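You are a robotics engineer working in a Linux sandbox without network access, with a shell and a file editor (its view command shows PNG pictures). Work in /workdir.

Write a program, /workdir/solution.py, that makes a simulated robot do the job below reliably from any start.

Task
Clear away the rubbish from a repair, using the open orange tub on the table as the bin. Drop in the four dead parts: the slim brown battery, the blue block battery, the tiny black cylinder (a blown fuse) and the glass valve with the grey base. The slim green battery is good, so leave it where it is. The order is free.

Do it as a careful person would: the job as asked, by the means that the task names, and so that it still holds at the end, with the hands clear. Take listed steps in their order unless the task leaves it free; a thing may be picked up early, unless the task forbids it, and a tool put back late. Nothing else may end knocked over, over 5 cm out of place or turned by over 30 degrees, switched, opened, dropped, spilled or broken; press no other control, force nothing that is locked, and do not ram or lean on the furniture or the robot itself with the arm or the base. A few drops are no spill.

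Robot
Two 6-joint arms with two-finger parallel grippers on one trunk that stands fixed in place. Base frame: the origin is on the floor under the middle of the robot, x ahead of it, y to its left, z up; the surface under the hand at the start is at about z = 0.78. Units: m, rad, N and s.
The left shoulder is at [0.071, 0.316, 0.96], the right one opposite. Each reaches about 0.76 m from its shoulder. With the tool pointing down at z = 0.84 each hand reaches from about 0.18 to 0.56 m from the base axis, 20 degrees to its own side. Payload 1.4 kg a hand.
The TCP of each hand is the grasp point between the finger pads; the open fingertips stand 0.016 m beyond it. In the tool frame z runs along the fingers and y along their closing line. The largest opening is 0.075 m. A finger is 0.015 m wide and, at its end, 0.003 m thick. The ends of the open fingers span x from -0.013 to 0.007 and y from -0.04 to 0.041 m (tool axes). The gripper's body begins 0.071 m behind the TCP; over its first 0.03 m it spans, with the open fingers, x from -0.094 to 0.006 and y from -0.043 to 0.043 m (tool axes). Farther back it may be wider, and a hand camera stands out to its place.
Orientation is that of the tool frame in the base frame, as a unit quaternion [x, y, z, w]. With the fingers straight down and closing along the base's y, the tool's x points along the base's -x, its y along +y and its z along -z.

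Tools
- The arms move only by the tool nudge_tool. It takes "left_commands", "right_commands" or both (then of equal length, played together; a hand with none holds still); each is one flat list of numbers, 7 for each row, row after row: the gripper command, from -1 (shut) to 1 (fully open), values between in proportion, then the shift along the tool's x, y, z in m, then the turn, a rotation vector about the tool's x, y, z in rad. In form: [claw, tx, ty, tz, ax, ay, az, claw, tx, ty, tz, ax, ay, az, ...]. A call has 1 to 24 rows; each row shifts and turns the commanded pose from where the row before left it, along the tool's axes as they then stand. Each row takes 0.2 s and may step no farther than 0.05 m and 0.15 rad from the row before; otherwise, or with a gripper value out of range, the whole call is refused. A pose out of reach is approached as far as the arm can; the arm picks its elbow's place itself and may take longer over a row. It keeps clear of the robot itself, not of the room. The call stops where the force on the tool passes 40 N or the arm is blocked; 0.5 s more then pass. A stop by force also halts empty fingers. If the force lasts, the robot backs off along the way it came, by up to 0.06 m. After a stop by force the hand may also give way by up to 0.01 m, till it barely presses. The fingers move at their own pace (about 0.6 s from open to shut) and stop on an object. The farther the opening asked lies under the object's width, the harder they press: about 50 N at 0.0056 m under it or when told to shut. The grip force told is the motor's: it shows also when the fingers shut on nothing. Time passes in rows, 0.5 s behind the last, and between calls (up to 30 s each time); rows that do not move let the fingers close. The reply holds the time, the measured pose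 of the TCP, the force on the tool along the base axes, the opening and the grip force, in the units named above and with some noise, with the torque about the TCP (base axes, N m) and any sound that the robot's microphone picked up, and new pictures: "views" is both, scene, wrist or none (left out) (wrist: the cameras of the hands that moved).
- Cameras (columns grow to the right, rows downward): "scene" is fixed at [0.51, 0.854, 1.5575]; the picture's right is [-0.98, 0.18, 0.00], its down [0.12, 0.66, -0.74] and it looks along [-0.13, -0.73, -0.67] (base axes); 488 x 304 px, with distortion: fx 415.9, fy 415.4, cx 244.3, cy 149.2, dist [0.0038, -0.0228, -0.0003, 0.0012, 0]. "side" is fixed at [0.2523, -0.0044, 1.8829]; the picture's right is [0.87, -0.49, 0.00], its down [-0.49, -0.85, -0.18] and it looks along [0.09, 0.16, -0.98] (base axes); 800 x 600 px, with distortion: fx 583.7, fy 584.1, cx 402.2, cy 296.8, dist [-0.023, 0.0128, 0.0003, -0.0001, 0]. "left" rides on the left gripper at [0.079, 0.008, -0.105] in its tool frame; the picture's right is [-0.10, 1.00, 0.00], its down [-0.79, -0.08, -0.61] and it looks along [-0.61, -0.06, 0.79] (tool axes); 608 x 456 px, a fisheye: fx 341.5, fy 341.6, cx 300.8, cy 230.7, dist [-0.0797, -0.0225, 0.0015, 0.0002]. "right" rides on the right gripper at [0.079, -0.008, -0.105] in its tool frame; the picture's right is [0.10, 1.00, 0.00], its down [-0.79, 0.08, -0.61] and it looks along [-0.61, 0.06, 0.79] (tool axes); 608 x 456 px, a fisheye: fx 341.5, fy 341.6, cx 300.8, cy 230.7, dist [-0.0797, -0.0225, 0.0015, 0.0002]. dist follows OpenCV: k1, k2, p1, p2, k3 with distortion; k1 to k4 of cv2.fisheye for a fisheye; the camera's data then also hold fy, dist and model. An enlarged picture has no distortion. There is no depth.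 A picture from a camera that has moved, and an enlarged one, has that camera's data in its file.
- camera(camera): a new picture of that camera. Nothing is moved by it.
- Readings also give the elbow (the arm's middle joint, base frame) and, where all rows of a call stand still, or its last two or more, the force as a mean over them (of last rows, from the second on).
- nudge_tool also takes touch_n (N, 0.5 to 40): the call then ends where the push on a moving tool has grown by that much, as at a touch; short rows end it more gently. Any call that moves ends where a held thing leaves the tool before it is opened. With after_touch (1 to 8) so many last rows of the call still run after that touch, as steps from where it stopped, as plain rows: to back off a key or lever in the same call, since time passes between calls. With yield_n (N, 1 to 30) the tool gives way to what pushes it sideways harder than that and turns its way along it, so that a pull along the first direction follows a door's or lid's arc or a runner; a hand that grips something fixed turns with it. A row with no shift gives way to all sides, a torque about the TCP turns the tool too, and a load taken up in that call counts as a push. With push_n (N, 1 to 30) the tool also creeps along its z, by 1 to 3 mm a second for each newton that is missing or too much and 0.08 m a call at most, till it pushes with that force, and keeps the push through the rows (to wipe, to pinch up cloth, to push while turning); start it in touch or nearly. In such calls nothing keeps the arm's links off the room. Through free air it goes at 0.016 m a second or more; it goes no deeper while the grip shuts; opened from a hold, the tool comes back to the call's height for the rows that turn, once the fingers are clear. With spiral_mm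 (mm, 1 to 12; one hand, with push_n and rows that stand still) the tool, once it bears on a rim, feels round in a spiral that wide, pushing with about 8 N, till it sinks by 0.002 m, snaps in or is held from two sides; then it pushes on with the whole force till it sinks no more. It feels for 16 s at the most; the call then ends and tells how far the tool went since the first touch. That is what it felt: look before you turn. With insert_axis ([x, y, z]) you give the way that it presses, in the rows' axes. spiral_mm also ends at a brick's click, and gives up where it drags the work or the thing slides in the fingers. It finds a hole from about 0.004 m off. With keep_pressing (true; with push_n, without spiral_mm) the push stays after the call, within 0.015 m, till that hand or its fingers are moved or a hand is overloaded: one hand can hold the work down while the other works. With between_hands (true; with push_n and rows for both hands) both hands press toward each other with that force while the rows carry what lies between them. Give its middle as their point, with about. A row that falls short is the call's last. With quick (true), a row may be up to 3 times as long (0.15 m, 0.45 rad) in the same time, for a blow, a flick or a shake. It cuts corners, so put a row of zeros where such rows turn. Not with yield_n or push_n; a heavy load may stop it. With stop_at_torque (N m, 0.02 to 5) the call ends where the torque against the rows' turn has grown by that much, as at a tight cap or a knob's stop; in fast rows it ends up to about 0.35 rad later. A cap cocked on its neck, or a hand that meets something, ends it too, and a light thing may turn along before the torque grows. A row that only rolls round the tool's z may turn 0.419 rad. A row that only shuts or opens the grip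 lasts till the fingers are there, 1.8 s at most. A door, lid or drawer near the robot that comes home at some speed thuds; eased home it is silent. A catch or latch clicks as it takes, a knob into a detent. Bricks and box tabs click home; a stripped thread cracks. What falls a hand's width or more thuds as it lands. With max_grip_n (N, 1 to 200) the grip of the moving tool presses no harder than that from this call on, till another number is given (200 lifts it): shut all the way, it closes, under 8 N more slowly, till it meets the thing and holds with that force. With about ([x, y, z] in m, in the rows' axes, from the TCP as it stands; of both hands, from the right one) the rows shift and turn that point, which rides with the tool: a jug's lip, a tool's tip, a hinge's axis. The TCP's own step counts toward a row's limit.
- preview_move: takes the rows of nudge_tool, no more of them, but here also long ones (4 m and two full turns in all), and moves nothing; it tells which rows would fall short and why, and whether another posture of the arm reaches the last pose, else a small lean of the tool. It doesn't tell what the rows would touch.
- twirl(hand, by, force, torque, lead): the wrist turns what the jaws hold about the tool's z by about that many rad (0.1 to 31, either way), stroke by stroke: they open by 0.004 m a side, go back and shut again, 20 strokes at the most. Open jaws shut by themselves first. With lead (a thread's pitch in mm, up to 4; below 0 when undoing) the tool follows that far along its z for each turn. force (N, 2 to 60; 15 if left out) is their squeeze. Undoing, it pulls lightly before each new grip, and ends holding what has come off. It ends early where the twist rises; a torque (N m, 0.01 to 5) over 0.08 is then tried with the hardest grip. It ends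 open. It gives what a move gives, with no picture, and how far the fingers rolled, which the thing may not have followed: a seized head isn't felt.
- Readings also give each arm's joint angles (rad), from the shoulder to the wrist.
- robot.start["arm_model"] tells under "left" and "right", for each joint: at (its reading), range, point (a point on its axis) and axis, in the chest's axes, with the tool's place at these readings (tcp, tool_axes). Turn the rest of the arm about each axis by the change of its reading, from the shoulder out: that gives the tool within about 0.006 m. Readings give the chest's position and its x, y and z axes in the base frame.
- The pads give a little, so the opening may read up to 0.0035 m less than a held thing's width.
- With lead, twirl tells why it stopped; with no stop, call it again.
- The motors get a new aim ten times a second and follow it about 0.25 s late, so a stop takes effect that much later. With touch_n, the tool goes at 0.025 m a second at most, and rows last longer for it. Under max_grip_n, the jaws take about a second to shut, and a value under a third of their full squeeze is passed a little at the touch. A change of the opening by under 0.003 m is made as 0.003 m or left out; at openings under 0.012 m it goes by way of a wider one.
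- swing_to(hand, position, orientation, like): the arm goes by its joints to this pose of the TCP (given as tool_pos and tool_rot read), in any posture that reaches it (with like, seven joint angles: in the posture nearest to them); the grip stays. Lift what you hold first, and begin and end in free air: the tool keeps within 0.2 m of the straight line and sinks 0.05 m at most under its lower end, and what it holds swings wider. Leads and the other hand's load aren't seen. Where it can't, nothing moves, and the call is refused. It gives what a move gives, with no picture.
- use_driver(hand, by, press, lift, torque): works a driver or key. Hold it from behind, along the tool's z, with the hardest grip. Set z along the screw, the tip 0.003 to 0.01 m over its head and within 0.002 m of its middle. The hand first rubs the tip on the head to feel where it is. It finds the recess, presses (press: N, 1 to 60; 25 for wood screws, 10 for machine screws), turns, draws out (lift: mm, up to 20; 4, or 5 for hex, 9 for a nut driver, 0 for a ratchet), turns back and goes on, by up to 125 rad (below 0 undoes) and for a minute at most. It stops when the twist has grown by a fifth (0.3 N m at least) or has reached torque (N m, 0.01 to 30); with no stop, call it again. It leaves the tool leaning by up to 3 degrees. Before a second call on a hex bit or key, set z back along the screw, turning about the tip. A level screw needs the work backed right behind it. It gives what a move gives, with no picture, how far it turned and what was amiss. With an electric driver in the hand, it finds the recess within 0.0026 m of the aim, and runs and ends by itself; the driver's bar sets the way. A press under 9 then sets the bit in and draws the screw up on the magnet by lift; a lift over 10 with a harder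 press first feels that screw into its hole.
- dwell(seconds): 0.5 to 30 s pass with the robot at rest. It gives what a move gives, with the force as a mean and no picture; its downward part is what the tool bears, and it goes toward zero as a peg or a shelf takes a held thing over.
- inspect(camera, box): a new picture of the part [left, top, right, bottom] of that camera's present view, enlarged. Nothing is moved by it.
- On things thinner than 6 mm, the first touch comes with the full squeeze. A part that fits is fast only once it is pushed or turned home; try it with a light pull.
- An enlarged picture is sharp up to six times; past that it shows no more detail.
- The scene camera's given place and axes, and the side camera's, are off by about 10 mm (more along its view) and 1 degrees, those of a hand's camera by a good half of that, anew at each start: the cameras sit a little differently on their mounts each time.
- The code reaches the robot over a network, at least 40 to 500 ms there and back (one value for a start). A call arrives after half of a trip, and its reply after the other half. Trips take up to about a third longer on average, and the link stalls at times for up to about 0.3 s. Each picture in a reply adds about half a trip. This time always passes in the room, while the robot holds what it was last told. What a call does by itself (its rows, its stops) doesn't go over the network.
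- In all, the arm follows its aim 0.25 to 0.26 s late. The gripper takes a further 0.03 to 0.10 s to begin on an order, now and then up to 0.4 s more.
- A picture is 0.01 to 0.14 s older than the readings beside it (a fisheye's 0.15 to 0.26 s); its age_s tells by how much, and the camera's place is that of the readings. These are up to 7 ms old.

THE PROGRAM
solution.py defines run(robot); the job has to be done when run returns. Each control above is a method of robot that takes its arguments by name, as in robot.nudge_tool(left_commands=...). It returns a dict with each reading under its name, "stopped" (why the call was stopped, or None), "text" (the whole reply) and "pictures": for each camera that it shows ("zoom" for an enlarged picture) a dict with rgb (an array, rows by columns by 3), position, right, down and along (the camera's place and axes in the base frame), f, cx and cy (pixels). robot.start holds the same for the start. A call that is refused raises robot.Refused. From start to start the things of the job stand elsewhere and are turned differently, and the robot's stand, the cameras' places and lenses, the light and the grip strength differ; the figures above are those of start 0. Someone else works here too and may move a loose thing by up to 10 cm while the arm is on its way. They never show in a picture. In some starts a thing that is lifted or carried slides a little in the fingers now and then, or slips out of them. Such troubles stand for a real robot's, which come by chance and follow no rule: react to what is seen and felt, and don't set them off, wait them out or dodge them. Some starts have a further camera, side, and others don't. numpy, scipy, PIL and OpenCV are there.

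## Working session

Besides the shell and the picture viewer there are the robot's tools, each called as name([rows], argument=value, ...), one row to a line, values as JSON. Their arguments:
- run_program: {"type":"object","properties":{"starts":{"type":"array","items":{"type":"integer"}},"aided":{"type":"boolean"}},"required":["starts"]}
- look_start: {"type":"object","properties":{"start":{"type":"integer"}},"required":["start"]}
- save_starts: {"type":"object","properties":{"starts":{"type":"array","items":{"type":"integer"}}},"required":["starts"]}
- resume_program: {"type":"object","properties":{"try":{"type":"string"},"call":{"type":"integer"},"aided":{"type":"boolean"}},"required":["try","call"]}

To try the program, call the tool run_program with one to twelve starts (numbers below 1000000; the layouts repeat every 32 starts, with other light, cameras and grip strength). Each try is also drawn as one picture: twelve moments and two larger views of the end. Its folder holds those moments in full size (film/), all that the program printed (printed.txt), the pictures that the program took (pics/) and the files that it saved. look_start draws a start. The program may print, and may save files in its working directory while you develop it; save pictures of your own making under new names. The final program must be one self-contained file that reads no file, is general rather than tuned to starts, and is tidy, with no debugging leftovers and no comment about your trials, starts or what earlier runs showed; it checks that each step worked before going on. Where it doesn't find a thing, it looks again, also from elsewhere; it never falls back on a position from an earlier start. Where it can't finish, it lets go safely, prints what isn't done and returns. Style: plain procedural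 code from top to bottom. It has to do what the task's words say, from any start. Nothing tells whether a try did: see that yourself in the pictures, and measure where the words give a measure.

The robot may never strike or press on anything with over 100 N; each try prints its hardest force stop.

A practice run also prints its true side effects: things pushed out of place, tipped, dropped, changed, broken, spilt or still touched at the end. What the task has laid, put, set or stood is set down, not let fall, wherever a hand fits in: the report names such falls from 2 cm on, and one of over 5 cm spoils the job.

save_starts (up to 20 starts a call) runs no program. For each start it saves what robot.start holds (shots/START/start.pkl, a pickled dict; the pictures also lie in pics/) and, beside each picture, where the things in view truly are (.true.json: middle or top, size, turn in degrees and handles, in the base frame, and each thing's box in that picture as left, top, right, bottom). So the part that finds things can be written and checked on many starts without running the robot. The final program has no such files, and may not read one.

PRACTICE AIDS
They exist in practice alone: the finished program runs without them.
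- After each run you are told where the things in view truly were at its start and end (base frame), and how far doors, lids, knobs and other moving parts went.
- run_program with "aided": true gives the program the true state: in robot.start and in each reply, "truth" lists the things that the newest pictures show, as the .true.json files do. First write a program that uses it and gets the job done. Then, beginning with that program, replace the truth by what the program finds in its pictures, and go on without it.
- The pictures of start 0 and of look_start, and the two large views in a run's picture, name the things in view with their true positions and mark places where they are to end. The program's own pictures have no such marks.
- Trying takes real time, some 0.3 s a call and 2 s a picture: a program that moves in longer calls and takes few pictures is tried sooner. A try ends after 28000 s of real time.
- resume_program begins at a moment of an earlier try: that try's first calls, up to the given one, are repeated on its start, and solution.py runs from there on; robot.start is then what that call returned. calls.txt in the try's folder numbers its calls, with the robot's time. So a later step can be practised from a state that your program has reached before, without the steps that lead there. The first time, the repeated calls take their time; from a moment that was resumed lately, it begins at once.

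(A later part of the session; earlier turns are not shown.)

```bash
cd /workdir && cat src/1_head.py src/2_*.py
```

```text
"""Put the four dead parts of a repair into the orange tub and leave the rest as it is.

The hand cameras find the things by their outlines and colours. Every sighting also
corrects the model of the arms, whose readings are some degrees off. Each part is then
approached in steps with a look at each, gripped, carried over and let go low in the tub.
"""
from types import SimpleNamespace

import cv2
import numpy as np
from scipy.ndimage import maximum_filter, maximum_filter1d
from scipy.optimize import least_squares
from scipy.spatial.transform import Rotation


# ---------------------------------------------------------------- the things

def turned(*rings):
    """Points of a round body about z, from (radius, height) pairs."""
    angles = np.linspace(0, 2 * np.pi, 32, endpoint=False)
    return np.array([[r * np.cos(a), r * np.sin(a), z] for r, z in rings for a in angles])


def block(x, y, z):
    """Points on the edges of a box with these side lengths."""
    grid = np.mgrid[-2:3, -2:3, -2:3].reshape(3, -1).T
    return grid[(abs(grid) == 2).sum(1) >= 2] * [x / 4, y / 4, z / 4]


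TABLE = 0.78
UP = np.array([0, 0, 1.0])
TUB, TUNER, GOOD = 'tub', 'tuner', 'green battery'
BLOCK, FUSE, CELL, VALVE = 'blue block battery', 'fuse', 'brown battery', 'valve'
PARTS = [BLOCK, FUSE, CELL, VALVE]  # low ones first, while the fingers have room in the tub
SHAPES = {  # those that are easiest to tell come first
    TUB: turned((0.044, -0.035), (0.052, 0.035)),
    TUNER: block(0.099, 0.064, 0.020),
    GOOD: turned((0.0068, -0.0245), (0.0068, 0.024)),
    BLOCK: block(0.025, 0.044, 0.0165),
    VALVE: turned((0.006, -0.042), (0.015, -0.042), (0.015, -0.022), (0.0144, 0.027), (0.012, 0.032), (0.003, 0.0418)),
    FUSE: turned((0.0076, -0.0128), (0.0076, 0.0128)),
    CELL: turned((0.0068, -0.0245), (0.0068, 0.024)),
}
INSETS = {  # pieces with an outline of their own: the valve's base and its silver cap
    VALVE: [turned((0.015, -0.042), (0.015, -0.022)), turned((0.0115, 0.028), (0.0022, 0.039))],
}
BOXES = (BLOCK, TUNER)
TUB_FLOOR = -0.029  # from the tub's centre
CLARITY = {VALVE: 0.8, CELL: 0.85}  # glass, and brown on wood, show fainter outlines than the rest
HEAVINESS = {BLOCK: 1.5, FUSE: 0.5, CELL: 0.8, VALVE: 1.2}
SQUEEZE = {BLOCK: 25, FUSE: 20, CELL: 20, VALVE: 15}


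# ---------------------------------------------------------------- the arms

HANDS = {'left': 1, 'right': -1}
LINKS = np.array([0.264, 0.2522, 0.074])
ELBOW_OFFSET, SHOULDER_OFFSET = 0.2403, 0.02
WRIST_TO_TCP = np.array([0.044, 0, 0.1664])
JOINT_LOW = np.array([-2.0, -1.535, 0.45, -1.535, -1.535, -2.059])
JOINT_HIGH = np.array([2.0, 2.059, 3.054, 1.535, 1.535, 2.059])
DOWNWARD = np.diag([-1.0, 1, -1])
WIDEST = 0.075
ROBOT_PLATE = block(0.17, 0.76, 0.1) + [0.085, 0, 0.85]

# Joint angles of the right arm: out of the way, and two rounds of views over the table.
PARKED = [-1.0, 0.0, 1.6, 1.2, 0, 0]
SURVEYS = np.array([
    [[-0.3, 0.0, 1.6, 1.4, 0.3, -1.9], [0.3, -0.1, 1.6, 1.35, 0, 0],
     [1.0, -0.1, 1.7, 1.4, -0.4, 1.9], [0.55, 0.55, 0.95, 1.4, -0.35, 1.9]],
    [[0.3, 0.6, 0.87, 1.4, 0.3, -1.9], [0.9, 0.5, 1.1, 1.1, 0, 0],
     [0.4, -0.5, 2.1, 1.1, 0, 0], [0.0, 0.3, 1.3, 1.4, -0.3, 1.9]],
])


def turn(order, *angles):
    """Rotation matrices from turns about the named, moving axes."""
    angles = np.stack(np.broadcast_arrays(*angles), -1)
    flat = Rotation.from_euler(order, angles.reshape(-1, len(order))).as_matrix()
    return flat.reshape(angles.shape[:-1] + (3, 3))


def shoulder(hand):
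    return np.array([0.06, 0.3 * HANDS[hand], 0.96])


def link_angles(joints):
    """Angles of upper arm, forearm and wrist from the vertical."""
    return np.cumsum(joints[..., 1:4], -1) - [0, ELBOW_OFFSET, 0]


def pose_of(hand, joints):
    """Place and axes of the TCP at these joint angles."""
    swing, angles = joints[..., 0], link_angles(joints)
    reach = SHOULDER_OFFSET + np.sin(angles) @ LINKS
    wrist = np.stack([reach * np.cos(swing), reach * np.sin(swing), np.cos(angles) @ LINKS], -1)
    axes = turn('Z', swing) @ turn('YXZ', angles[..., 2] - np.pi, joints[..., 4], joints[..., 5]) @ DOWNWARD
    return shoulder(hand) + wrist + axes @ WRIST_TO_TCP, axes


def joints_for(hand, place, axes):
    """Joint angles for a pose of the TCP; out of reach, the elbow is beyond its range."""
    x, y, z = np.moveaxis(place - axes @ WRIST_TO_TCP - shoulder(hand), -1, 0)
    swing = np.arctan2(y, x)
    wrist = turn('Z', -swing) @ axes @ DOWNWARD
    pitch = -np.arctan2(wrist[..., 0, 2], wrist[..., 2, 2])
    lean = -np.arcsin(np.clip(wrist[..., 1, 2], -1, 1))
    roll = np.arctan2(wrist[..., 1, 0], wrist[..., 1, 1])
    upper, fore, last = LINKS
    out, up = np.hypot(x, y) - SHOULDER_OFFSET - last * np.sin(pitch), z + last * np.cos(pitch)
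    bend = np.arccos(np.clip((out ** 2 + up ** 2 - upper ** 2 - fore ** 2) / (2 * upper * fore), -1, 1))
    lift = np.arctan2(out, up) - np.arctan2(fore * np.sin(bend), upper + fore * np.cos(bend))
    elbow = bend + ELBOW_OFFSET
    return np.stack([swing, lift, elbow, np.pi - pitch - lift - elbow, lean, roll], -1)


def finger_points(side, opening):
    """Points on the surface of one finger, in the tool frame."""
    depths = np.linspace(0.0153, -0.064, 11)
    known = [-0.064, -0.055, -0.04, -0.02, 0, 0.016]
    backs = np.interp(depths, known, [-0.096, -0.096, -0.06, -0.038, -0.021, -0.005])
    thicknesses = np.interp(depths, known, [0.028, 0.026, 0.02, 0.012, 0.006, 0.003])
    return np.array([[x, side * (opening / 2 + y), z]
                     for z, back, thickness in zip(depths, backs, thicknesses)
                     for x in np.linspace(back, 0.006, 2 - int(back / 0.012))
                     for y in (0, thickness)])


def fingertip(side):
    return np.array([0.006, side * WIDEST / 2, 0.0153])


BODY = np.mgrid[-0.096:0.008:10j, -0.046:0.046:9j, -0.064:-0.064:1j].reshape(3, -1).T
CAMERA = np.mgrid[0.01:0.105:9j, -0.024:0.024:5j, -0.137:-0.105:2j].reshape(3, -1).T


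def hand_points(opening):
    return np.vstack([finger_points(1, opening), finger_points(-1, opening), BODY, CAMERA])
# ---------------------------------------------------------------- pictures

# The tones of a pixel are the logarithms of its green, of red over green and of blue over
# green. In red over green the wood shows neither grain nor shadows.
TONES = np.float32([[0, 1, 0], [1, -1, -1], [0, 0, 1]])
CLEAR_STEP = np.float32([0.45, 0.13, 0.3])
GLARE = 0.3  # pixels by which the brighter table eats into a thing's outline
WOOD = np.float32([4.3, 0.45, -0.45])
TABLE_MIDDLE = np.dstack(np.broadcast_arrays(*np.mgrid[0.25:0.7:0.004, -0.35:0.45:0.004], TABLE))
MAP_STEP = 0.003
TABLE_MAP = np.dstack(np.broadcast_arrays(*np.mgrid[0.15:0.9:MAP_STEP, -0.7:0.7:MAP_STEP], TABLE + 0.015))


def ramp(value, start, end):
    """0 up to start, 1 from end on; the two may come in either order."""
    return np.clip((value - start) / (end - start), 0, 1)


def blur(image, sigma):
    return cv2.GaussianBlur(image, (0, 0), sigma)


def sample(image, pixels):
    """The image's values at these (column, row) places; zero outside it."""
    flat = pixels.reshape(-1, pixels.shape[-2], 2).astype(np.float32)
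    return cv2.remap(image, flat, None, cv2.INTER_LINEAR).reshape(pixels.shape[:-1] + image.shape[2:])


def fisheye_radius(view, angle):
    return angle * np.polyval([*view.dist[::-1], 1], angle ** 2)


def project(view, points):
    x, y, z = np.moveaxis((points - view.eye) @ view.axes, -1, 0)
    if view.dist is None:
        scale = 1 / np.maximum(z, 0.01)
    else:
        off = np.hypot(x, y) + 1e-9
        scale = fisheye_radius(view, np.minimum(np.arctan2(off, z), 1.3)) / off
    return view.centre + view.focal * np.stack([x * scale, y * scale], -1)


def ray(view, pixel):
    """Unit direction in which a pixel looks."""
    x, y = (pixel - view.centre) / view.focal
    z = 1.0
    if view.dist is not None:
        angles, off = np.linspace(0, 1.3, 200), np.hypot(x, y) + 1e-9
        z = off / np.tan(np.interp(off, fisheye_radius(view, angles), angles))
    return view.axes @ [x, y, z] / np.linalg.norm([x, y, z])


def on_table(view, direction, height):
    """Where a line of sight comes down to this height over the table."""
    return view.eye + direction * (TABLE + height - view.eye[2]) / min(direction[2], -0.001)


def pixels_per_metre(view, point):
    return np.linalg.norm(project(view, point + 0.001 * np.eye(3)) - project(view, point), 2) / 0.001


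def silhouette(view, points, margin=0.0):
    """Mask of the pixels that a convex body covers, grown by a margin."""
    mask = np.zeros(view.rgb.shape[:2], np.uint8)
    hull = cv2.convexHull(project(view, points).round().astype(np.int32))
    cv2.fillConvexPoly(mask, hull, 1)
    cv2.polylines(mask, [hull], True, 1, 1 + int(2 * margin * pixels_per_metre(view, points.mean(0))))
    return mask > 0


def against_wood(view, tones):
    """How each pixel's tones differ from those of the table's wood around it."""
    small = cv2.resize(tones, None, fx=0.125, fy=0.125, interpolation=cv2.INTER_AREA)
    pixels = project(view, TABLE_MIDDLE)
    samples = sample(tones, pixels)[sample(np.float32(view.clear), pixels) > 0.99]
    if len(samples) < 200:
        samples = small.reshape(-1, 3)
    woody = (abs(samples - WOOD) < [3, 0.25, 0.35]).all(1)
    wood = usual = np.median(samples[woody], 0) if woody.sum() > 50 else WOOD
    for tolerance in (0.12, 0.07):
        light, red, blue = np.moveaxis(small - wood, -1, 0)
        weight = np.float32((abs(red) < tolerance) & (abs(blue) < 0.3) & (light > -0.9))
        spread = view.focal[0] / 70
        wood = (blur(small * weight[..., None], spread) + 0.01 * usual) / (blur(weight, spread)[..., None] + 0.01)
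    return np.moveaxis(tones - cv2.resize(wood, tones.shape[1::-1]), -1, 0)


def analyse(view):
    """Add maps of the edges and of each thing's colour to a view."""
    view.smooth = blur(np.float32(view.rgb), 1.0) + 6
    tones = np.log(view.smooth) @ TONES
    dy, dx = np.gradient(tones / CLEAR_STEP, axis=(0, 1))
    xx, yy, xy = (blur((a * b).sum(-1), 1.0) for a, b in ((dx, dx), (dy, dy), (dx, dy)))
    coherent = np.hypot(xx - yy, 2 * xy) + 1e-9
    view.edges = np.dstack([xx - yy, 2 * xy]) * (ramp(np.sqrt(coherent), 0.05, 0.18) / coherent)[..., None]
    light, red, blue = against_wood(view, tones)
    view.redness, view.odd = red, np.maximum(ramp(abs(red), 0.05, 0.11), ramp(light, -0.5, -0.9))
    orange = ramp(red, 0.18, 0.3) * ramp(light, -1.6, -1.3)
    cold = ramp(red, -0.33, -0.45)
    grey = ramp(red, -0.09, -0.15) * (1 - cold)
    brown = ramp(red, 0.03, 0.08) * ramp(red, 0.35, 0.25) * ramp(light, -0.1, -0.25) * ramp(light, -1.3, -1.0)
    view.colours = {
        TUB: orange,
        TUNER: orange,
        GOOD: cold * ramp(blue + 0.6 * red, 0.05, -0.05),
        BLOCK: cold * ramp(blue + 0.6 * red, 0.05, 0.15),
        FUSE: np.maximum(ramp(light, -0.7, -1.0) * ramp(red, 0.25, 0.1), grey * ramp(light, -0.15, -0.35)),
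        CELL: np.maximum(brown, grey * ramp(light, 0.15, 0.35)),
        VALVE: grey * ramp(light, -0.9, -0.6) * ramp(light, 0.4, 0.15),
    }


# ---------------------------------------------------------------- finding things by their outlines

def points_of(thing):
    return thing.centre + SHAPES[thing.name] @ thing.axes.T


def resting(name, place, posture, heading):
    """The thing on the table at this place. Posture 0 is as it is meant to rest, others are tipped over."""
    axes = turn('ZXY', heading, np.pi / 2 * (posture == 1), np.pi / 2 * (posture == 2))
    centre = np.array([place[0], place[1], TABLE - (SHAPES[name] @ axes[2]).min()])
    return SimpleNamespace(name=name, posture=posture, heading=heading, centre=centre, axes=axes)


def footprints_meet(points, others):
    hulls = (cv2.convexHull(np.float32(1000 * p[:, :2])) for p in (points, others))
    return cv2.intersectConvexConvex(*hulls)[0] > 0


def is_round(thing):
    """Whether the thing is the same at every heading."""
    return thing.name not in BOXES and thing.posture == 0


def outline(view, points, count=48):
    """Evenly spread points on a convex body's outline, and the outward normals in the picture."""
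    pixels = project(view, points)
    hull = cv2.convexHull(np.float32(pixels), returnPoints=False)[:, 0]
    hull = np.append(hull, hull[0])
    length = np.append(0, np.cumsum(np.linalg.norm(np.diff(pixels[hull], axis=0), axis=1)))
    at = (np.arange(count) + 0.5) / count * length[-1]
    side = np.diff(pixels[hull], axis=0)[np.clip(np.searchsorted(length, at) - 1, 0, len(hull) - 2)]
    normals = side[:, ::-1] * [1, -1] / (np.linalg.norm(side, axis=1, keepdims=True) + 1e-9)
    return np.stack([np.interp(at, length, column) for column in points[hull].T], -1), normals


def contours(view, name, centre, axes):
    """A thing's outline together with those of its insets."""
    lines = [outline(view, centre + SHAPES[name] @ axes.T, 64)]
    lines += [outline(view, centre + piece @ axes.T, 32) for piece in INSETS.get(name, [])]
    return map(np.vstack, zip(*lines))


def edge_support(edges, pixels, normals):
    """From -1 to 1: how clearly an edge runs along the outline at each of its pixels."""
    across, down = normals.T
    return (sample(edges, pixels) * np.stack([across ** 2 - down ** 2, 2 * across * down], -1)).sum(-1)


def shift_grid(reach, steps):
    return np.mgrid[-reach:reach:steps * 1j, -reach:reach:steps * 1j].reshape(2, -1).T


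def slide(view, edges, odd, guess, reach, scales):
    """Slide a thing's outline over the picture. Gives the best agreement and where the thing then is."""
    rim, normals = contours(view, guess.name, guess.centre, guess.axes)
    middle = project(view, guess.centre)
    offsets = project(view, rim) - middle
    band = 0.35 * SHAPES[guess.name].max(0).min() * pixels_per_metre(view, guess.centre) * normals
    reach *= pixels_per_metre(view, guess.centre)
    places = middle + shift_grid(reach, min(2 * int(reach / 2) + 3, 41))
    agreement = []
    for scale in scales:
        pixels = places[:, None] + offsets * scale
        agreement.append((edge_support(edges, pixels, normals)
                          + 0.5 * (sample(odd, pixels - band) - sample(odd, pixels + band))).mean(1))
    which, where = np.unravel_index(np.argmax(agreement), (len(scales), len(places)))
    distance = np.linalg.norm(guess.centre - view.eye) / scales[which]
    return agreement[which][where], view.eye + distance * ray(view, places[where])


def fit_outline(view, visible, guess, centre):
    """Draw the outline onto the nearest edges. Gives the sighting, with a score from 0 to 1."""
    shape, axes = SHAPES[guess.name], guess.axes
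    size = np.ptp(project(view, centre + shape @ axes.T), axis=0).min()
    twist = np.zeros(3)
    stiffness = np.diag([1e-3] * 3 + [1 / 0.05, 1 / 0.05, 1 / 0.5]) ** 2
    for span in np.maximum(size * np.array([0.08, 0.05, 0.03, 0, 0]), [4, 3.5, 3, 2.5, 2.5]):
        rim, normals = contours(view, guess.name, centre, axes)
        pixels = project(view, rim)
        steps = np.arange(-span - 1.5, span + 1.51, 0.25)
        lines = pixels[:, None] + steps[:, None] * normals[:, None]
        along = normals[:, None, ::-1] * [1, -1]
        profile = sum(sample(view.smooth, lines + k * along) for k in (-1.5, 0, 1.5)) + 1
        profile = profile / profile.mean(1, keepdims=True) @ TONES / CLEAR_STEP
        contrast = np.linalg.norm(profile[:, 12:] - profile[:, :-12], axis=2)
        peaks = ramp(contrast, 0.15, 0.7) * (contrast == maximum_filter1d(contrast, 7))
        merit = peaks * contrast ** 0.2 * np.exp(-0.5 * (steps[6:-6] / span) ** 2)
        error, strength = steps[6:-6][merit.argmax(1)] + GLARE, peaks[range(len(rim)), merit.argmax(1)]
        seen = sample(visible, lines).min(1) > 0.99
        weight = seen * strength / (1 + (2.5 * error / span) ** 2)
        moves = [*np.eye(3)] + [np.cross(axis, rim - centre) for axis in np.eye(3)]
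        slopes = np.stack([((project(view, rim + 1e-4 * m) - pixels) * normals).sum(1) / 1e-4 for m in moves], 1)
        step = np.linalg.solve(slopes.T * weight @ slopes + stiffness,
                               slopes.T @ (weight * error) - stiffness @ np.append(np.zeros(3), twist))
        centre, twist = centre + step[:3], twist + step[3:]
        axes = Rotation.from_rotvec(twist).as_matrix() @ guess.axes
    inside = silhouette(view, centre + shape @ axes.T) & (visible > 0)
    sighting = resting(guess.name, centre, guess.posture, guess.heading + twist[2])
    sighting.hand, sighting.joints, sighting.offset = view.hand, view.joints, (centre - view.eye) @ view.axes
    sighting.body, sighting.fit, sighting.score = centre + shape @ axes.T, 0.0, 0.0
    if seen.mean() > (0.3 if guess.name == TUB else 0.55) and inside.any():
        on_edge = (edge_support(view.edges, pixels, normals).clip(0) + strength * ramp(abs(error), 2.0, 0.7)) / 2
        afloat = abs(centre[2] - sighting.centre[2]) / np.linalg.norm(sighting.offset)
        sighting.fit = on_edge[seen].mean() * ramp(afloat, 0.2, 0.12)
        if guess.name == TUB:  # its label has edges too, but with orange beyond them
            beyond = sample(view.redness, pixels + 0.006 * pixels_per_metre(view, centre) * normals)[seen]
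            sighting.fit *= ramp((beyond > np.median(view.redness[inside]) - 0.2).mean(), 0.45, 0.15)
        sighting.score = sighting.fit * ramp(view.colours[guess.name][inside].mean(), 0.05, 0.25)
    return sighting


def match(view, visible, guesses, reach, scales):
    """The best sighting within a reach of one of several guesses."""
    edges, odd = view.edges * visible[..., None], view.odd * visible + 0.5 * (1 - visible)
    guess = max(guesses, key=lambda guess: slide(view, edges, odd, guess, reach, [1])[0])
    return fit_outline(view, visible, guess, slide(view, edges, odd, guess, reach, scales)[1])


def islands(view, visible, name):
    """Pixels in the middle of the islands in the wood that could be this thing, the likeliest first."""
    colour = view.colours[name] * visible
    land = colour > 0.5
    if name not in (TUB, TUNER):
        land = ((view.odd > 0.5) & (view.colours[TUB] < 0.5) & (visible > 0)) | ~view.clear
    land = cv2.morphologyEx(np.uint8(land), cv2.MORPH_CLOSE, np.ones((3, 3)))
    count, labels, stats, _ = cv2.connectedComponentsWithStats(land)
    rows, columns = np.indices(labels.shape)
    amount, row, column = (np.bincount(labels.ravel(), (colour * k).ravel(), count) for k in (1, rows, columns))
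    size = np.sort(np.ptp(SHAPES[name], axis=0))
    found = []
    for k in np.nonzero(amount[1:] > 10)[0] + 1:
        pixel = np.array([column[k], row[k]]) / amount[k]
        place = on_table(view, ray(view, pixel), size[1] / 2)
        scale = pixels_per_metre(view, place)
        share = amount[k] / scale ** 2 / (size[0] * size[1])
        extent = stats[k, 2:4].max() / scale
        if 0.15 < place[0] < 0.9 and abs(place[1]) < 0.7 and share > 0.1 and size[0] / 2 < extent < size[2] + 0.06:
            found.append((min(share, 1) * amount[k] / stats[k, 4], pixel))
    return [pixel for _, pixel in sorted(found, key=lambda f: -f[0])[:3]]


def patches(view, visible, name):
    """Like islands, for a tall thing whose top may be seen against what lies beyond the table."""
    pixels = project(view, TABLE_MAP)
    colour, wood = (sample(image * visible, pixels) for image in (view.colours[name], 1 - view.odd))
    spread = np.ptp(SHAPES[name], axis=0).mean() / 3.5 / MAP_STEP
    merit = (blur(colour, spread) - blur(colour, 3 * spread)) * blur(wood, 3 * spread)
    peaks = (merit == maximum_filter(merit, round(6 * spread))) & (merit > 0.13)
    return pixels[peaks][np.argsort(-merit[peaks])[:3]]


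def stands_in_wood(view, visible, sighting):
    """From 0 to 1: whether the table round a sighting's foot is bare."""
    foot = sighting.body * [1, 1, 0] + UP * sighting.body[:, 2].min()
    shore = silhouette(view, foot, 0.008) & ~silhouette(view, sighting.body, 0.003) & (visible > 0)
    return ramp(view.odd[shore].mean() if shore.any() else 1, 0.45, 0.1)


def search(view, visible, name):
    """Sightings of a thing anywhere on the table and in any posture."""
    sightings = []
    for pixel in (patches if name == VALVE else islands)(view, visible, name):
        for posture in range(1 if name not in PARTS else 3 if name in BOXES else 2):
            level = resting(name, (0, 0), posture, 0)
            height = level.centre[2] - TABLE
            headings = [0] if is_round(level) else np.arange(0, np.pi * (2 if name == VALVE else 1), np.pi / 12)
            guesses = [resting(name, on_table(view, ray(view, pixel), height), posture, h) for h in headings]
            sighting = match(view, visible, guesses, 0.4 * np.ptp(SHAPES[name]), (0.92, 1, 1.08))
            if name != TUB:
                sighting.score *= stands_in_wood(view, visible, sighting)
            sightings.append(sighting)
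    return [sighting for sighting in sightings if sighting.score > 0.4]


def find_fingertip(views, side):
    """The pixel of an open fingertip, which is the same in all whole pictures of a hand's camera."""
    view = views[0]
    place, axes = view.tool
    finger = finger_points(side, WIDEST)
    rim, normals = outline(view, place + finger[finger[:, 2] > -0.001] @ axes.T, 96)
    pixels = project(view, rim)
    end = pixels[:, 1] < pixels[:, 1].min() + 0.6 * np.ptp(pixels[:, 1])
    shifts = shift_grid(40, 81)
    inner, outer = (pixels[end] + shifts[:, None] + k * normals[end] for k in (-1.2, 1.2))
    red = np.mean([v.smooth[..., 0] for v in views], 0)
    agreement = np.tanh((sample(red, outer) - sample(red, inner)) / 25).mean(1)
    return project(view, place + axes @ fingertip(side)) + shifts[agreement.argmax()]
```

```bash
cd /workdir && cat src/3_*.py src/4_*.py
```

```text
# ---------------------------------------------------------------- where the hands truly are
# A hand's errors are 15 numbers: offsets of the six joints, the give of three of them
# under the arm's weight, and the shift and turn of the camera on its mount.

LIKELY_ERRORS = np.array([0.02] * 3 + [0.04] * 3 + [0.02, 0.03, 0.1] + [0.004] * 3 + [0.01] * 3)


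def joint_errors(errors, joints):
    levers = np.cumsum((np.sin(link_angles(joints)) * [0.264, 0.2522, 0.15])[..., ::-1], -1)[..., ::-1]
    return errors[:6] + (levers * errors[6:9]) @ np.eye(6)[1:4]


def camera_pose(job, hand, errors, joints):
    """The tool's place and axes and those of its camera, at these joint readings."""
    place, axes = pose_of(hand, joints + joint_errors(errors, joints))
    eye, view_axes = job.mounts[hand]
    return (place, axes, place + axes @ (eye + errors[9:12]),
            axes @ Rotation.from_rotvec(errors[12:]).as_matrix() @ view_axes)


def read_pose(job, hand):
    return np.array(job.readings[hand + '_tool_pos']), Rotation.from_quat(job.readings[hand + '_tool_rot']).as_matrix()


def true_pose(job, hand):
    return camera_pose(job, hand, job.errors[hand], joints_for(hand, *read_pose(job, hand)))[:2]


def readings_for(job, hand, place, axes):
    """The joint readings at which the tool truly has this pose."""
    joints = joints_for(hand, place, axes)
    return joints - joint_errors(job.errors[hand], joints)


def calibrate(job):
    """Fit the hands' errors and the things' places to all sightings so far."""
    things = list({id(s.thing): s.thing for s in job.sightings}.values())
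    index = {id(thing): k for k, thing in enumerate(things)}
    heights = [thing.centre[2] for thing in things]
    tables = {}
    for hand in HANDS:
        own = [s for s in job.sightings if s.hand == hand]
        tables[hand] = (np.reshape([s.joints for s in own], (-1, 6)), np.reshape([s.offset for s in own], (-1, 3)),
                        np.array([index[id(s.thing)] for s in own], int))

    def misfit(values):
        centres = np.column_stack([values[30:].reshape(-1, 2), heights])
        terms = [values[:30] / np.tile(LIKELY_ERRORS, 2)]
        for hand, errors in zip(HANDS, values[:30].reshape(2, 15)):
            place, axes, eye, view_axes = camera_pose(job, hand, errors, SURVEYS[0][0])
            for tip, direction in job.fingertips[hand]:
                terms.append(np.cross((place + axes @ tip - eye) @ view_axes, direction) / 0.0004)
            joints, offsets, which = tables[hand]
            if len(which):
                _, _, eyes, view_axes = camera_pose(job, hand, errors, joints)
                expected = np.einsum('ni,nij->nj', centres[which] - eyes, view_axes)
                distance = np.linalg.norm(offsets, axis=1, keepdims=True)
                across = np.cross(expected, offsets / distance) / (0.0003 + 0.004 * distance)
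                along = (np.linalg.norm(expected, axis=1, keepdims=True) / distance - 1) / 0.025
                both = np.hstack([across, along])
                terms.append((both / (1 + (both ** 2).sum(1, keepdims=True) / 4) ** 0.33).ravel())
        return np.concatenate(terms)

    start = np.concatenate([*job.errors.values(), *(thing.centre[:2] for thing in things)])
    values = least_squares(misfit, start, x_scale='jac', ftol=1e-3, max_nfev=30).x
    job.errors = dict(zip(HANDS, values[:30].reshape(2, 15)))
    for thing, place in zip(things, values[30:].reshape(-1, 2)):
        thing.centre[:2] = place


# ---------------------------------------------------------------- moving

def nudge(job, hand, rows, **options):
    """Play rows of shifts and turns, then rest. Gives the reason if the robot stopped early."""
    claw = float(np.clip(2 * job.openings[hand] / WIDEST - 1, -1, 1))
    rows = [[claw, *map(float, row)] for row in [*rows, np.zeros(6)]]
    for first in range(0, len(rows), 24):
        commands = {hand + '_commands': sum(rows[first:first + 24], [])}
        job.readings = job.robot.nudge_tool(**commands, **options)
        if job.readings['stopped']:
            return job.readings['stopped']
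    return None


def rows_along(places, axes):
    shifts = np.einsum('ni,nij->nj', np.diff(places, axis=0), axes[:-1])
    turns = Rotation.from_matrix(axes[:-1].transpose(0, 2, 1) @ axes[1:]).as_rotvec()
    return np.hstack([shifts, turns])


def travel(job, hand, joints, pace=0.04):
    """Go by the joints to these readings; a hand with a load is kept from dipping on the way."""
    start = joints_for(hand, *read_pose(job, hand))
    for count in range(2, 200):
        places, axes = pose_of(hand, np.linspace(start, joints, count))
        if job.load:
            lowest = places[:, 2] + (axes[:, 2] @ np.vstack([job.load.outline, job.load.points]).T).min(1)
            places[:, 2] += np.maximum(np.linspace(lowest[0], lowest[-1], count) - lowest, 0)
        rows = rows_along(places, axes)
        if (np.linalg.norm(rows.reshape(-1, 2, 3), axis=2) < [pace, 3.3 * pace]).all():
            break
    return nudge(job, hand, rows)


def glide(job, hand, place, axes, pace=0.015):
    """Go in a straight line to a true pose."""
    start, start_axes = read_pose(job, hand)
    end, end_axes = pose_of(hand, readings_for(job, hand, place, axes))
    twist = Rotation.from_matrix(start_axes.T @ end_axes).as_rotvec()
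    count = 2 + int(max(np.linalg.norm(end - start) / pace, np.linalg.norm(twist) / 0.1))
    turns = Rotation.from_rotvec(np.linspace(0 * twist, twist, count)).as_matrix()
    return nudge(job, hand, rows_along(np.linspace(start, end, count), start_axes @ turns))


def settle(job, hand, place, axes):
    """Glide to a pose in free air and make up for what the soft joints fall short. True unless stopped."""
    for _ in range(4):
        if glide(job, hand, place, axes):
            return False
        if np.linalg.norm(true_pose(job, hand)[0] - place) < 0.002:
            break
    return True


def creep(job, hand, place, axes):
    """Go down to a pose in short steps, till the hand is there or meets something. True if it got there."""
    start = true_pose(job, hand)[0]
    length = np.linalg.norm(place - start)
    direction = (place - start) / length
    made, stalls = 0.0, []
    while length - made > 0.0015 and len(stalls) < 3:
        target = start + min(made + 0.007, length) * direction
        if glide(job, hand, target, axes):
            return False
        now = true_pose(job, hand)[0]
        before, made = made, max(made, (now - start) @ direction)
        stalls = stalls + [target - now] if made - before < 0.0015 else []
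        if job.readings[hand + '_wrist_force'][2] > 8:
            break
    if len(stalls) > 1:  # the command has run ahead of the hand, which would go on pressing
        glide(job, hand, now - sum(stalls), axes)
    return length - made < 0.005


def own_side(hand, joints):
    """Joint angles given for the right arm, mirrored for the left one."""
    return np.array(joints) * ([-1, 1, 1, 1, -1, -1] if hand == 'left' else 1)
# ---------------------------------------------------------------- looking

TILES = [[20, 0, 280, 260], [174, 0, 434, 260], [328, 0, 588, 260]]


def camera_axes(picture):
    return np.column_stack([picture['right'], picture['down'], picture['along']])


def take_view(job, hand, box=None):
    """A picture of a hand's camera, whole or an enlarged part, with its true pose as far as that is known."""
    if box is None:
        picture = job.robot.camera(camera=hand)['pictures'][hand]
    else:
        picture = job.robot.inspect(camera=hand, box=box)['pictures']['zoom']
    eye, view_axes = job.mounts[hand]
    axes = camera_axes(picture) @ view_axes.T
    view = SimpleNamespace(
        hand=hand, joints=joints_for(hand, picture['position'] - axes @ eye, axes), rgb=picture['rgb'],
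        focal=np.array([picture['f'], picture.get('fy', picture['f'])]),
        centre=np.array([picture['cx'], picture['cy']]), dist=picture.get('dist'))
    place, axes, view.eye, view.axes = camera_pose(job, hand, job.errors[hand], view.joints)
    view.tool = place, axes
    view.clear = np.pad(np.ones(np.subtract(view.rgb.shape[:2], 2), bool), 1)
    if box is None:
        rows, columns = np.indices(view.clear.shape)
        view.clear &= np.hypot(columns - view.centre[0], rows - view.centre[1]) < fisheye_radius(view, 1.0) * view.focal[0]
    opening = job.readings[hand + '_grip_width']
    for points in (finger_points(1, opening), finger_points(-1, opening), BODY):
        view.clear &= ~silhouette(view, place + points @ axes.T, 0.0015)
    if job.load and job.load.hand == hand:
        view.clear &= ~silhouette(view, place + job.load.points @ axes.T, 0.004)
    analyse(view)
    return view


def locate(job, sighting):
    """Set a sighting's place on the table, trusting its direction more than its distance."""
    _, _, sighting.eye, view_axes = camera_pose(job, sighting.hand, job.errors[sighting.hand], sighting.joints)
    offset = view_axes @ sighting.offset
    sighting.direction = offset / np.linalg.norm(offset)
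    give = np.array([0, 0, 1]) + 8 * sighting.direction * sighting.direction[2]
    sighting.centre = sighting.eye + offset + give * (sighting.centre - sighting.eye - offset)[2] / give[2]
    return sighting


def adopt(job, sightings):
    """Take a thing to be where these sightings put it, whatever was known before."""
    best = sightings[0]
    job.things[best.name] = resting(best.name, best.centre, best.posture, best.heading)
    for sighting in sightings:
        sighting.thing = job.things[best.name]
    job.sightings += sightings


def agree(thing, sighting, tolerance):
    """Whether a sighting fits a thing's pose. It may be off more along the line of sight than across it."""
    turned_by = (thing.heading - sighting.heading + np.pi / 2) % np.pi - np.pi / 2
    gap = thing.centre - sighting.centre
    gap -= 0.6 * (gap @ sighting.direction) * sighting.direction
    return (thing.posture == sighting.posture and (is_round(thing) or abs(turned_by) < 0.3)
            and np.linalg.norm(gap) < tolerance * np.linalg.norm(sighting.offset))


def elect(sightings, tolerance):
    """The best group of sightings that agree, one from each station, and its worth."""
    best, best_worth = [], 0.0
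    for leader in sightings:
        group = {s.station: s for s in sorted(sightings, key=lambda s: s.score) if agree(leader, s, tolerance)}
        worth = sum(s.score - 0.3 for s in group.values()) * (0.8 if leader.posture else 1)
        if worth > best_worth:
            best, best_worth = sorted(group.values(), key=lambda s: -s.score), worth
    return best, best_worth


def overlaps(one, other):
    """Whether two things would stand on the same patch of the table."""
    return footprints_meet(*(thing.centre + 0.7 * (points_of(thing) - thing.centre) for thing in (one, other)))


def identify(job, sightings):
    """Settle where each thing is from the sightings of a survey. Gives the worth of each finding."""
    earlier, known = job.sightings, job.things
    for tolerance in (0.12, 0.045):
        job.sightings, job.things, worths = list(earlier), {}, {}
        for name in sorted(SHAPES, key=lambda name: name in job.done):
            own = [locate(job, s) for s in sightings if s.name == name]
            own = [s for s in own if not any(overlaps(s, thing) for thing in job.things.values())]
            group, worths[name] = elect(own, tolerance)
            if worths[name] > (1.0 if name in job.done else 0.6):
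                adopt(job, group)
        calibrate(job)
    job.things = {name: thing for name, thing in known.items() if name not in PARTS} | job.things
    return worths


def search_all(view):
    """Sightings of all things in a view; what is plainly one thing is not tried as another."""
    visible, sightings = np.float32(view.clear), []
    for name in SHAPES:
        found = search(view, visible, name)
        sightings += found
        for sighting in found:
            if sighting.score > 0.75:
                visible[silhouette(view, sighting.body, 0.002)] = 0
    return sightings


def survey(job):
    """Look over the whole table, and again from other places if a thing that is needed isn't found for sure."""
    sightings, earlier = [], job.sightings
    for stations in SURVEYS:
        for hand in HANDS:
            job.openings[hand] = WIDEST
            whole = []
            for joints in stations:
                travel(job, hand, own_side(hand, joints))
                views = [take_view(job, hand, box) for box in [None] + TILES]
                whole.append(views[0])
                for sighting in sum((search_all(view) for view in views), []):
                    sighting.station = (hand, *joints)
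                    sightings.append(sighting)
            travel(job, hand, own_side(hand, PARKED))
            if not job.fingertips[hand]:
                job.fingertips[hand] = [(fingertip(side), ray(whole[0], find_fingertip(whole, side)) @ whole[0].axes)
                                        for side in (1, -1)]
        job.sightings = earlier
        worths = identify(job, sightings)
        if all(worths[name] > 1.0 for name in [TUB] + PARTS if name not in job.done):
            break


def find_again(job, view, visible, thing):
    """A sighting of a known thing in its place or as far from there as someone may have moved it, if there is one."""
    clarity, reach = CLARITY.get(thing.name, 1), 0.008 + 0.04 * np.linalg.norm(thing.centre - view.eye)
    trials = [match(view, visible, [resting(thing.name, thing.centre, thing.posture, heading)], reach, (0.97, 1, 1.03))
              for heading in thing.heading + 0.13 * np.array([0, -1, 1, -2, 2, -3, 3, -4, 4] if thing.posture else [0])]
    trials.append(match(view, visible, [thing], reach, np.geomspace(0.85, 1.18, 9)))
    for trial in trials:
        if agree(thing, locate(job, trial), 0.06):  # close up, colours can be lost in the dark
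            trial.score = max(trial.score, 0.75 * trial.fit)
    best = max(trials, key=lambda trial: trial.score + 0.08 * (trial is trials[0]))
    if best.score < 0.7 * clarity:
        for other in search(view, visible, thing.name):
            if (other.score > max(0.65 * clarity, best.score + 0.1) and other.posture == thing.posture
                    and np.linalg.norm(locate(job, other).centre - thing.centre) < 0.13):
                best = other
    mistaken = any(overlaps(best, known) for known in job.things.values() if known is not thing)
    return best if best.score > 0.5 * clarity and not mistaken else None


def look(job, hand, aim=None):
    """Check the aim and the things near and in view, and follow any that was moved. True if the aim was seen."""
    view, aim_seen = take_view(job, hand), False
    ahead = [thing for thing in job.things.values()
             if (thing.centre - view.eye) @ view.axes[:, 2] > 0.4 * np.linalg.norm(thing.centre - view.eye)]
    ahead.sort(key=lambda thing: np.linalg.norm((thing.centre - view.eye)[:2]))
    covers = np.array([silhouette(view, points_of(thing), 0.002) for thing in ahead])
    for k, thing in enumerate(ahead):
        beside = covers[k + 1:].any(0) & ~silhouette(view, points_of(thing), 0.005)
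        visible = np.float32(view.clear & ~covers[:k].any(0) & ~beside)
        in_view = sample(visible, project(view, outline(view, points_of(thing))[0])).mean() > 0.5
        if thing is not aim and not (in_view and np.linalg.norm(thing.centre - view.eye) < 0.4):
            continue
        sighting = find_again(job, view, visible, thing)
        if not sighting:
            continue
        covers[k], aim_seen = silhouette(view, sighting.body, 0.002), aim_seen or thing is aim
        if agree(thing, sighting, 0.035):
            sighting.thing, thing.heading, thing.axes = thing, sighting.heading, sighting.axes
            job.sightings.append(sighting)
        elif thing is aim or not agree(thing, sighting, 0.08):
            adopt(job, [sighting])
    calibrate(job)
    return aim_seen
```

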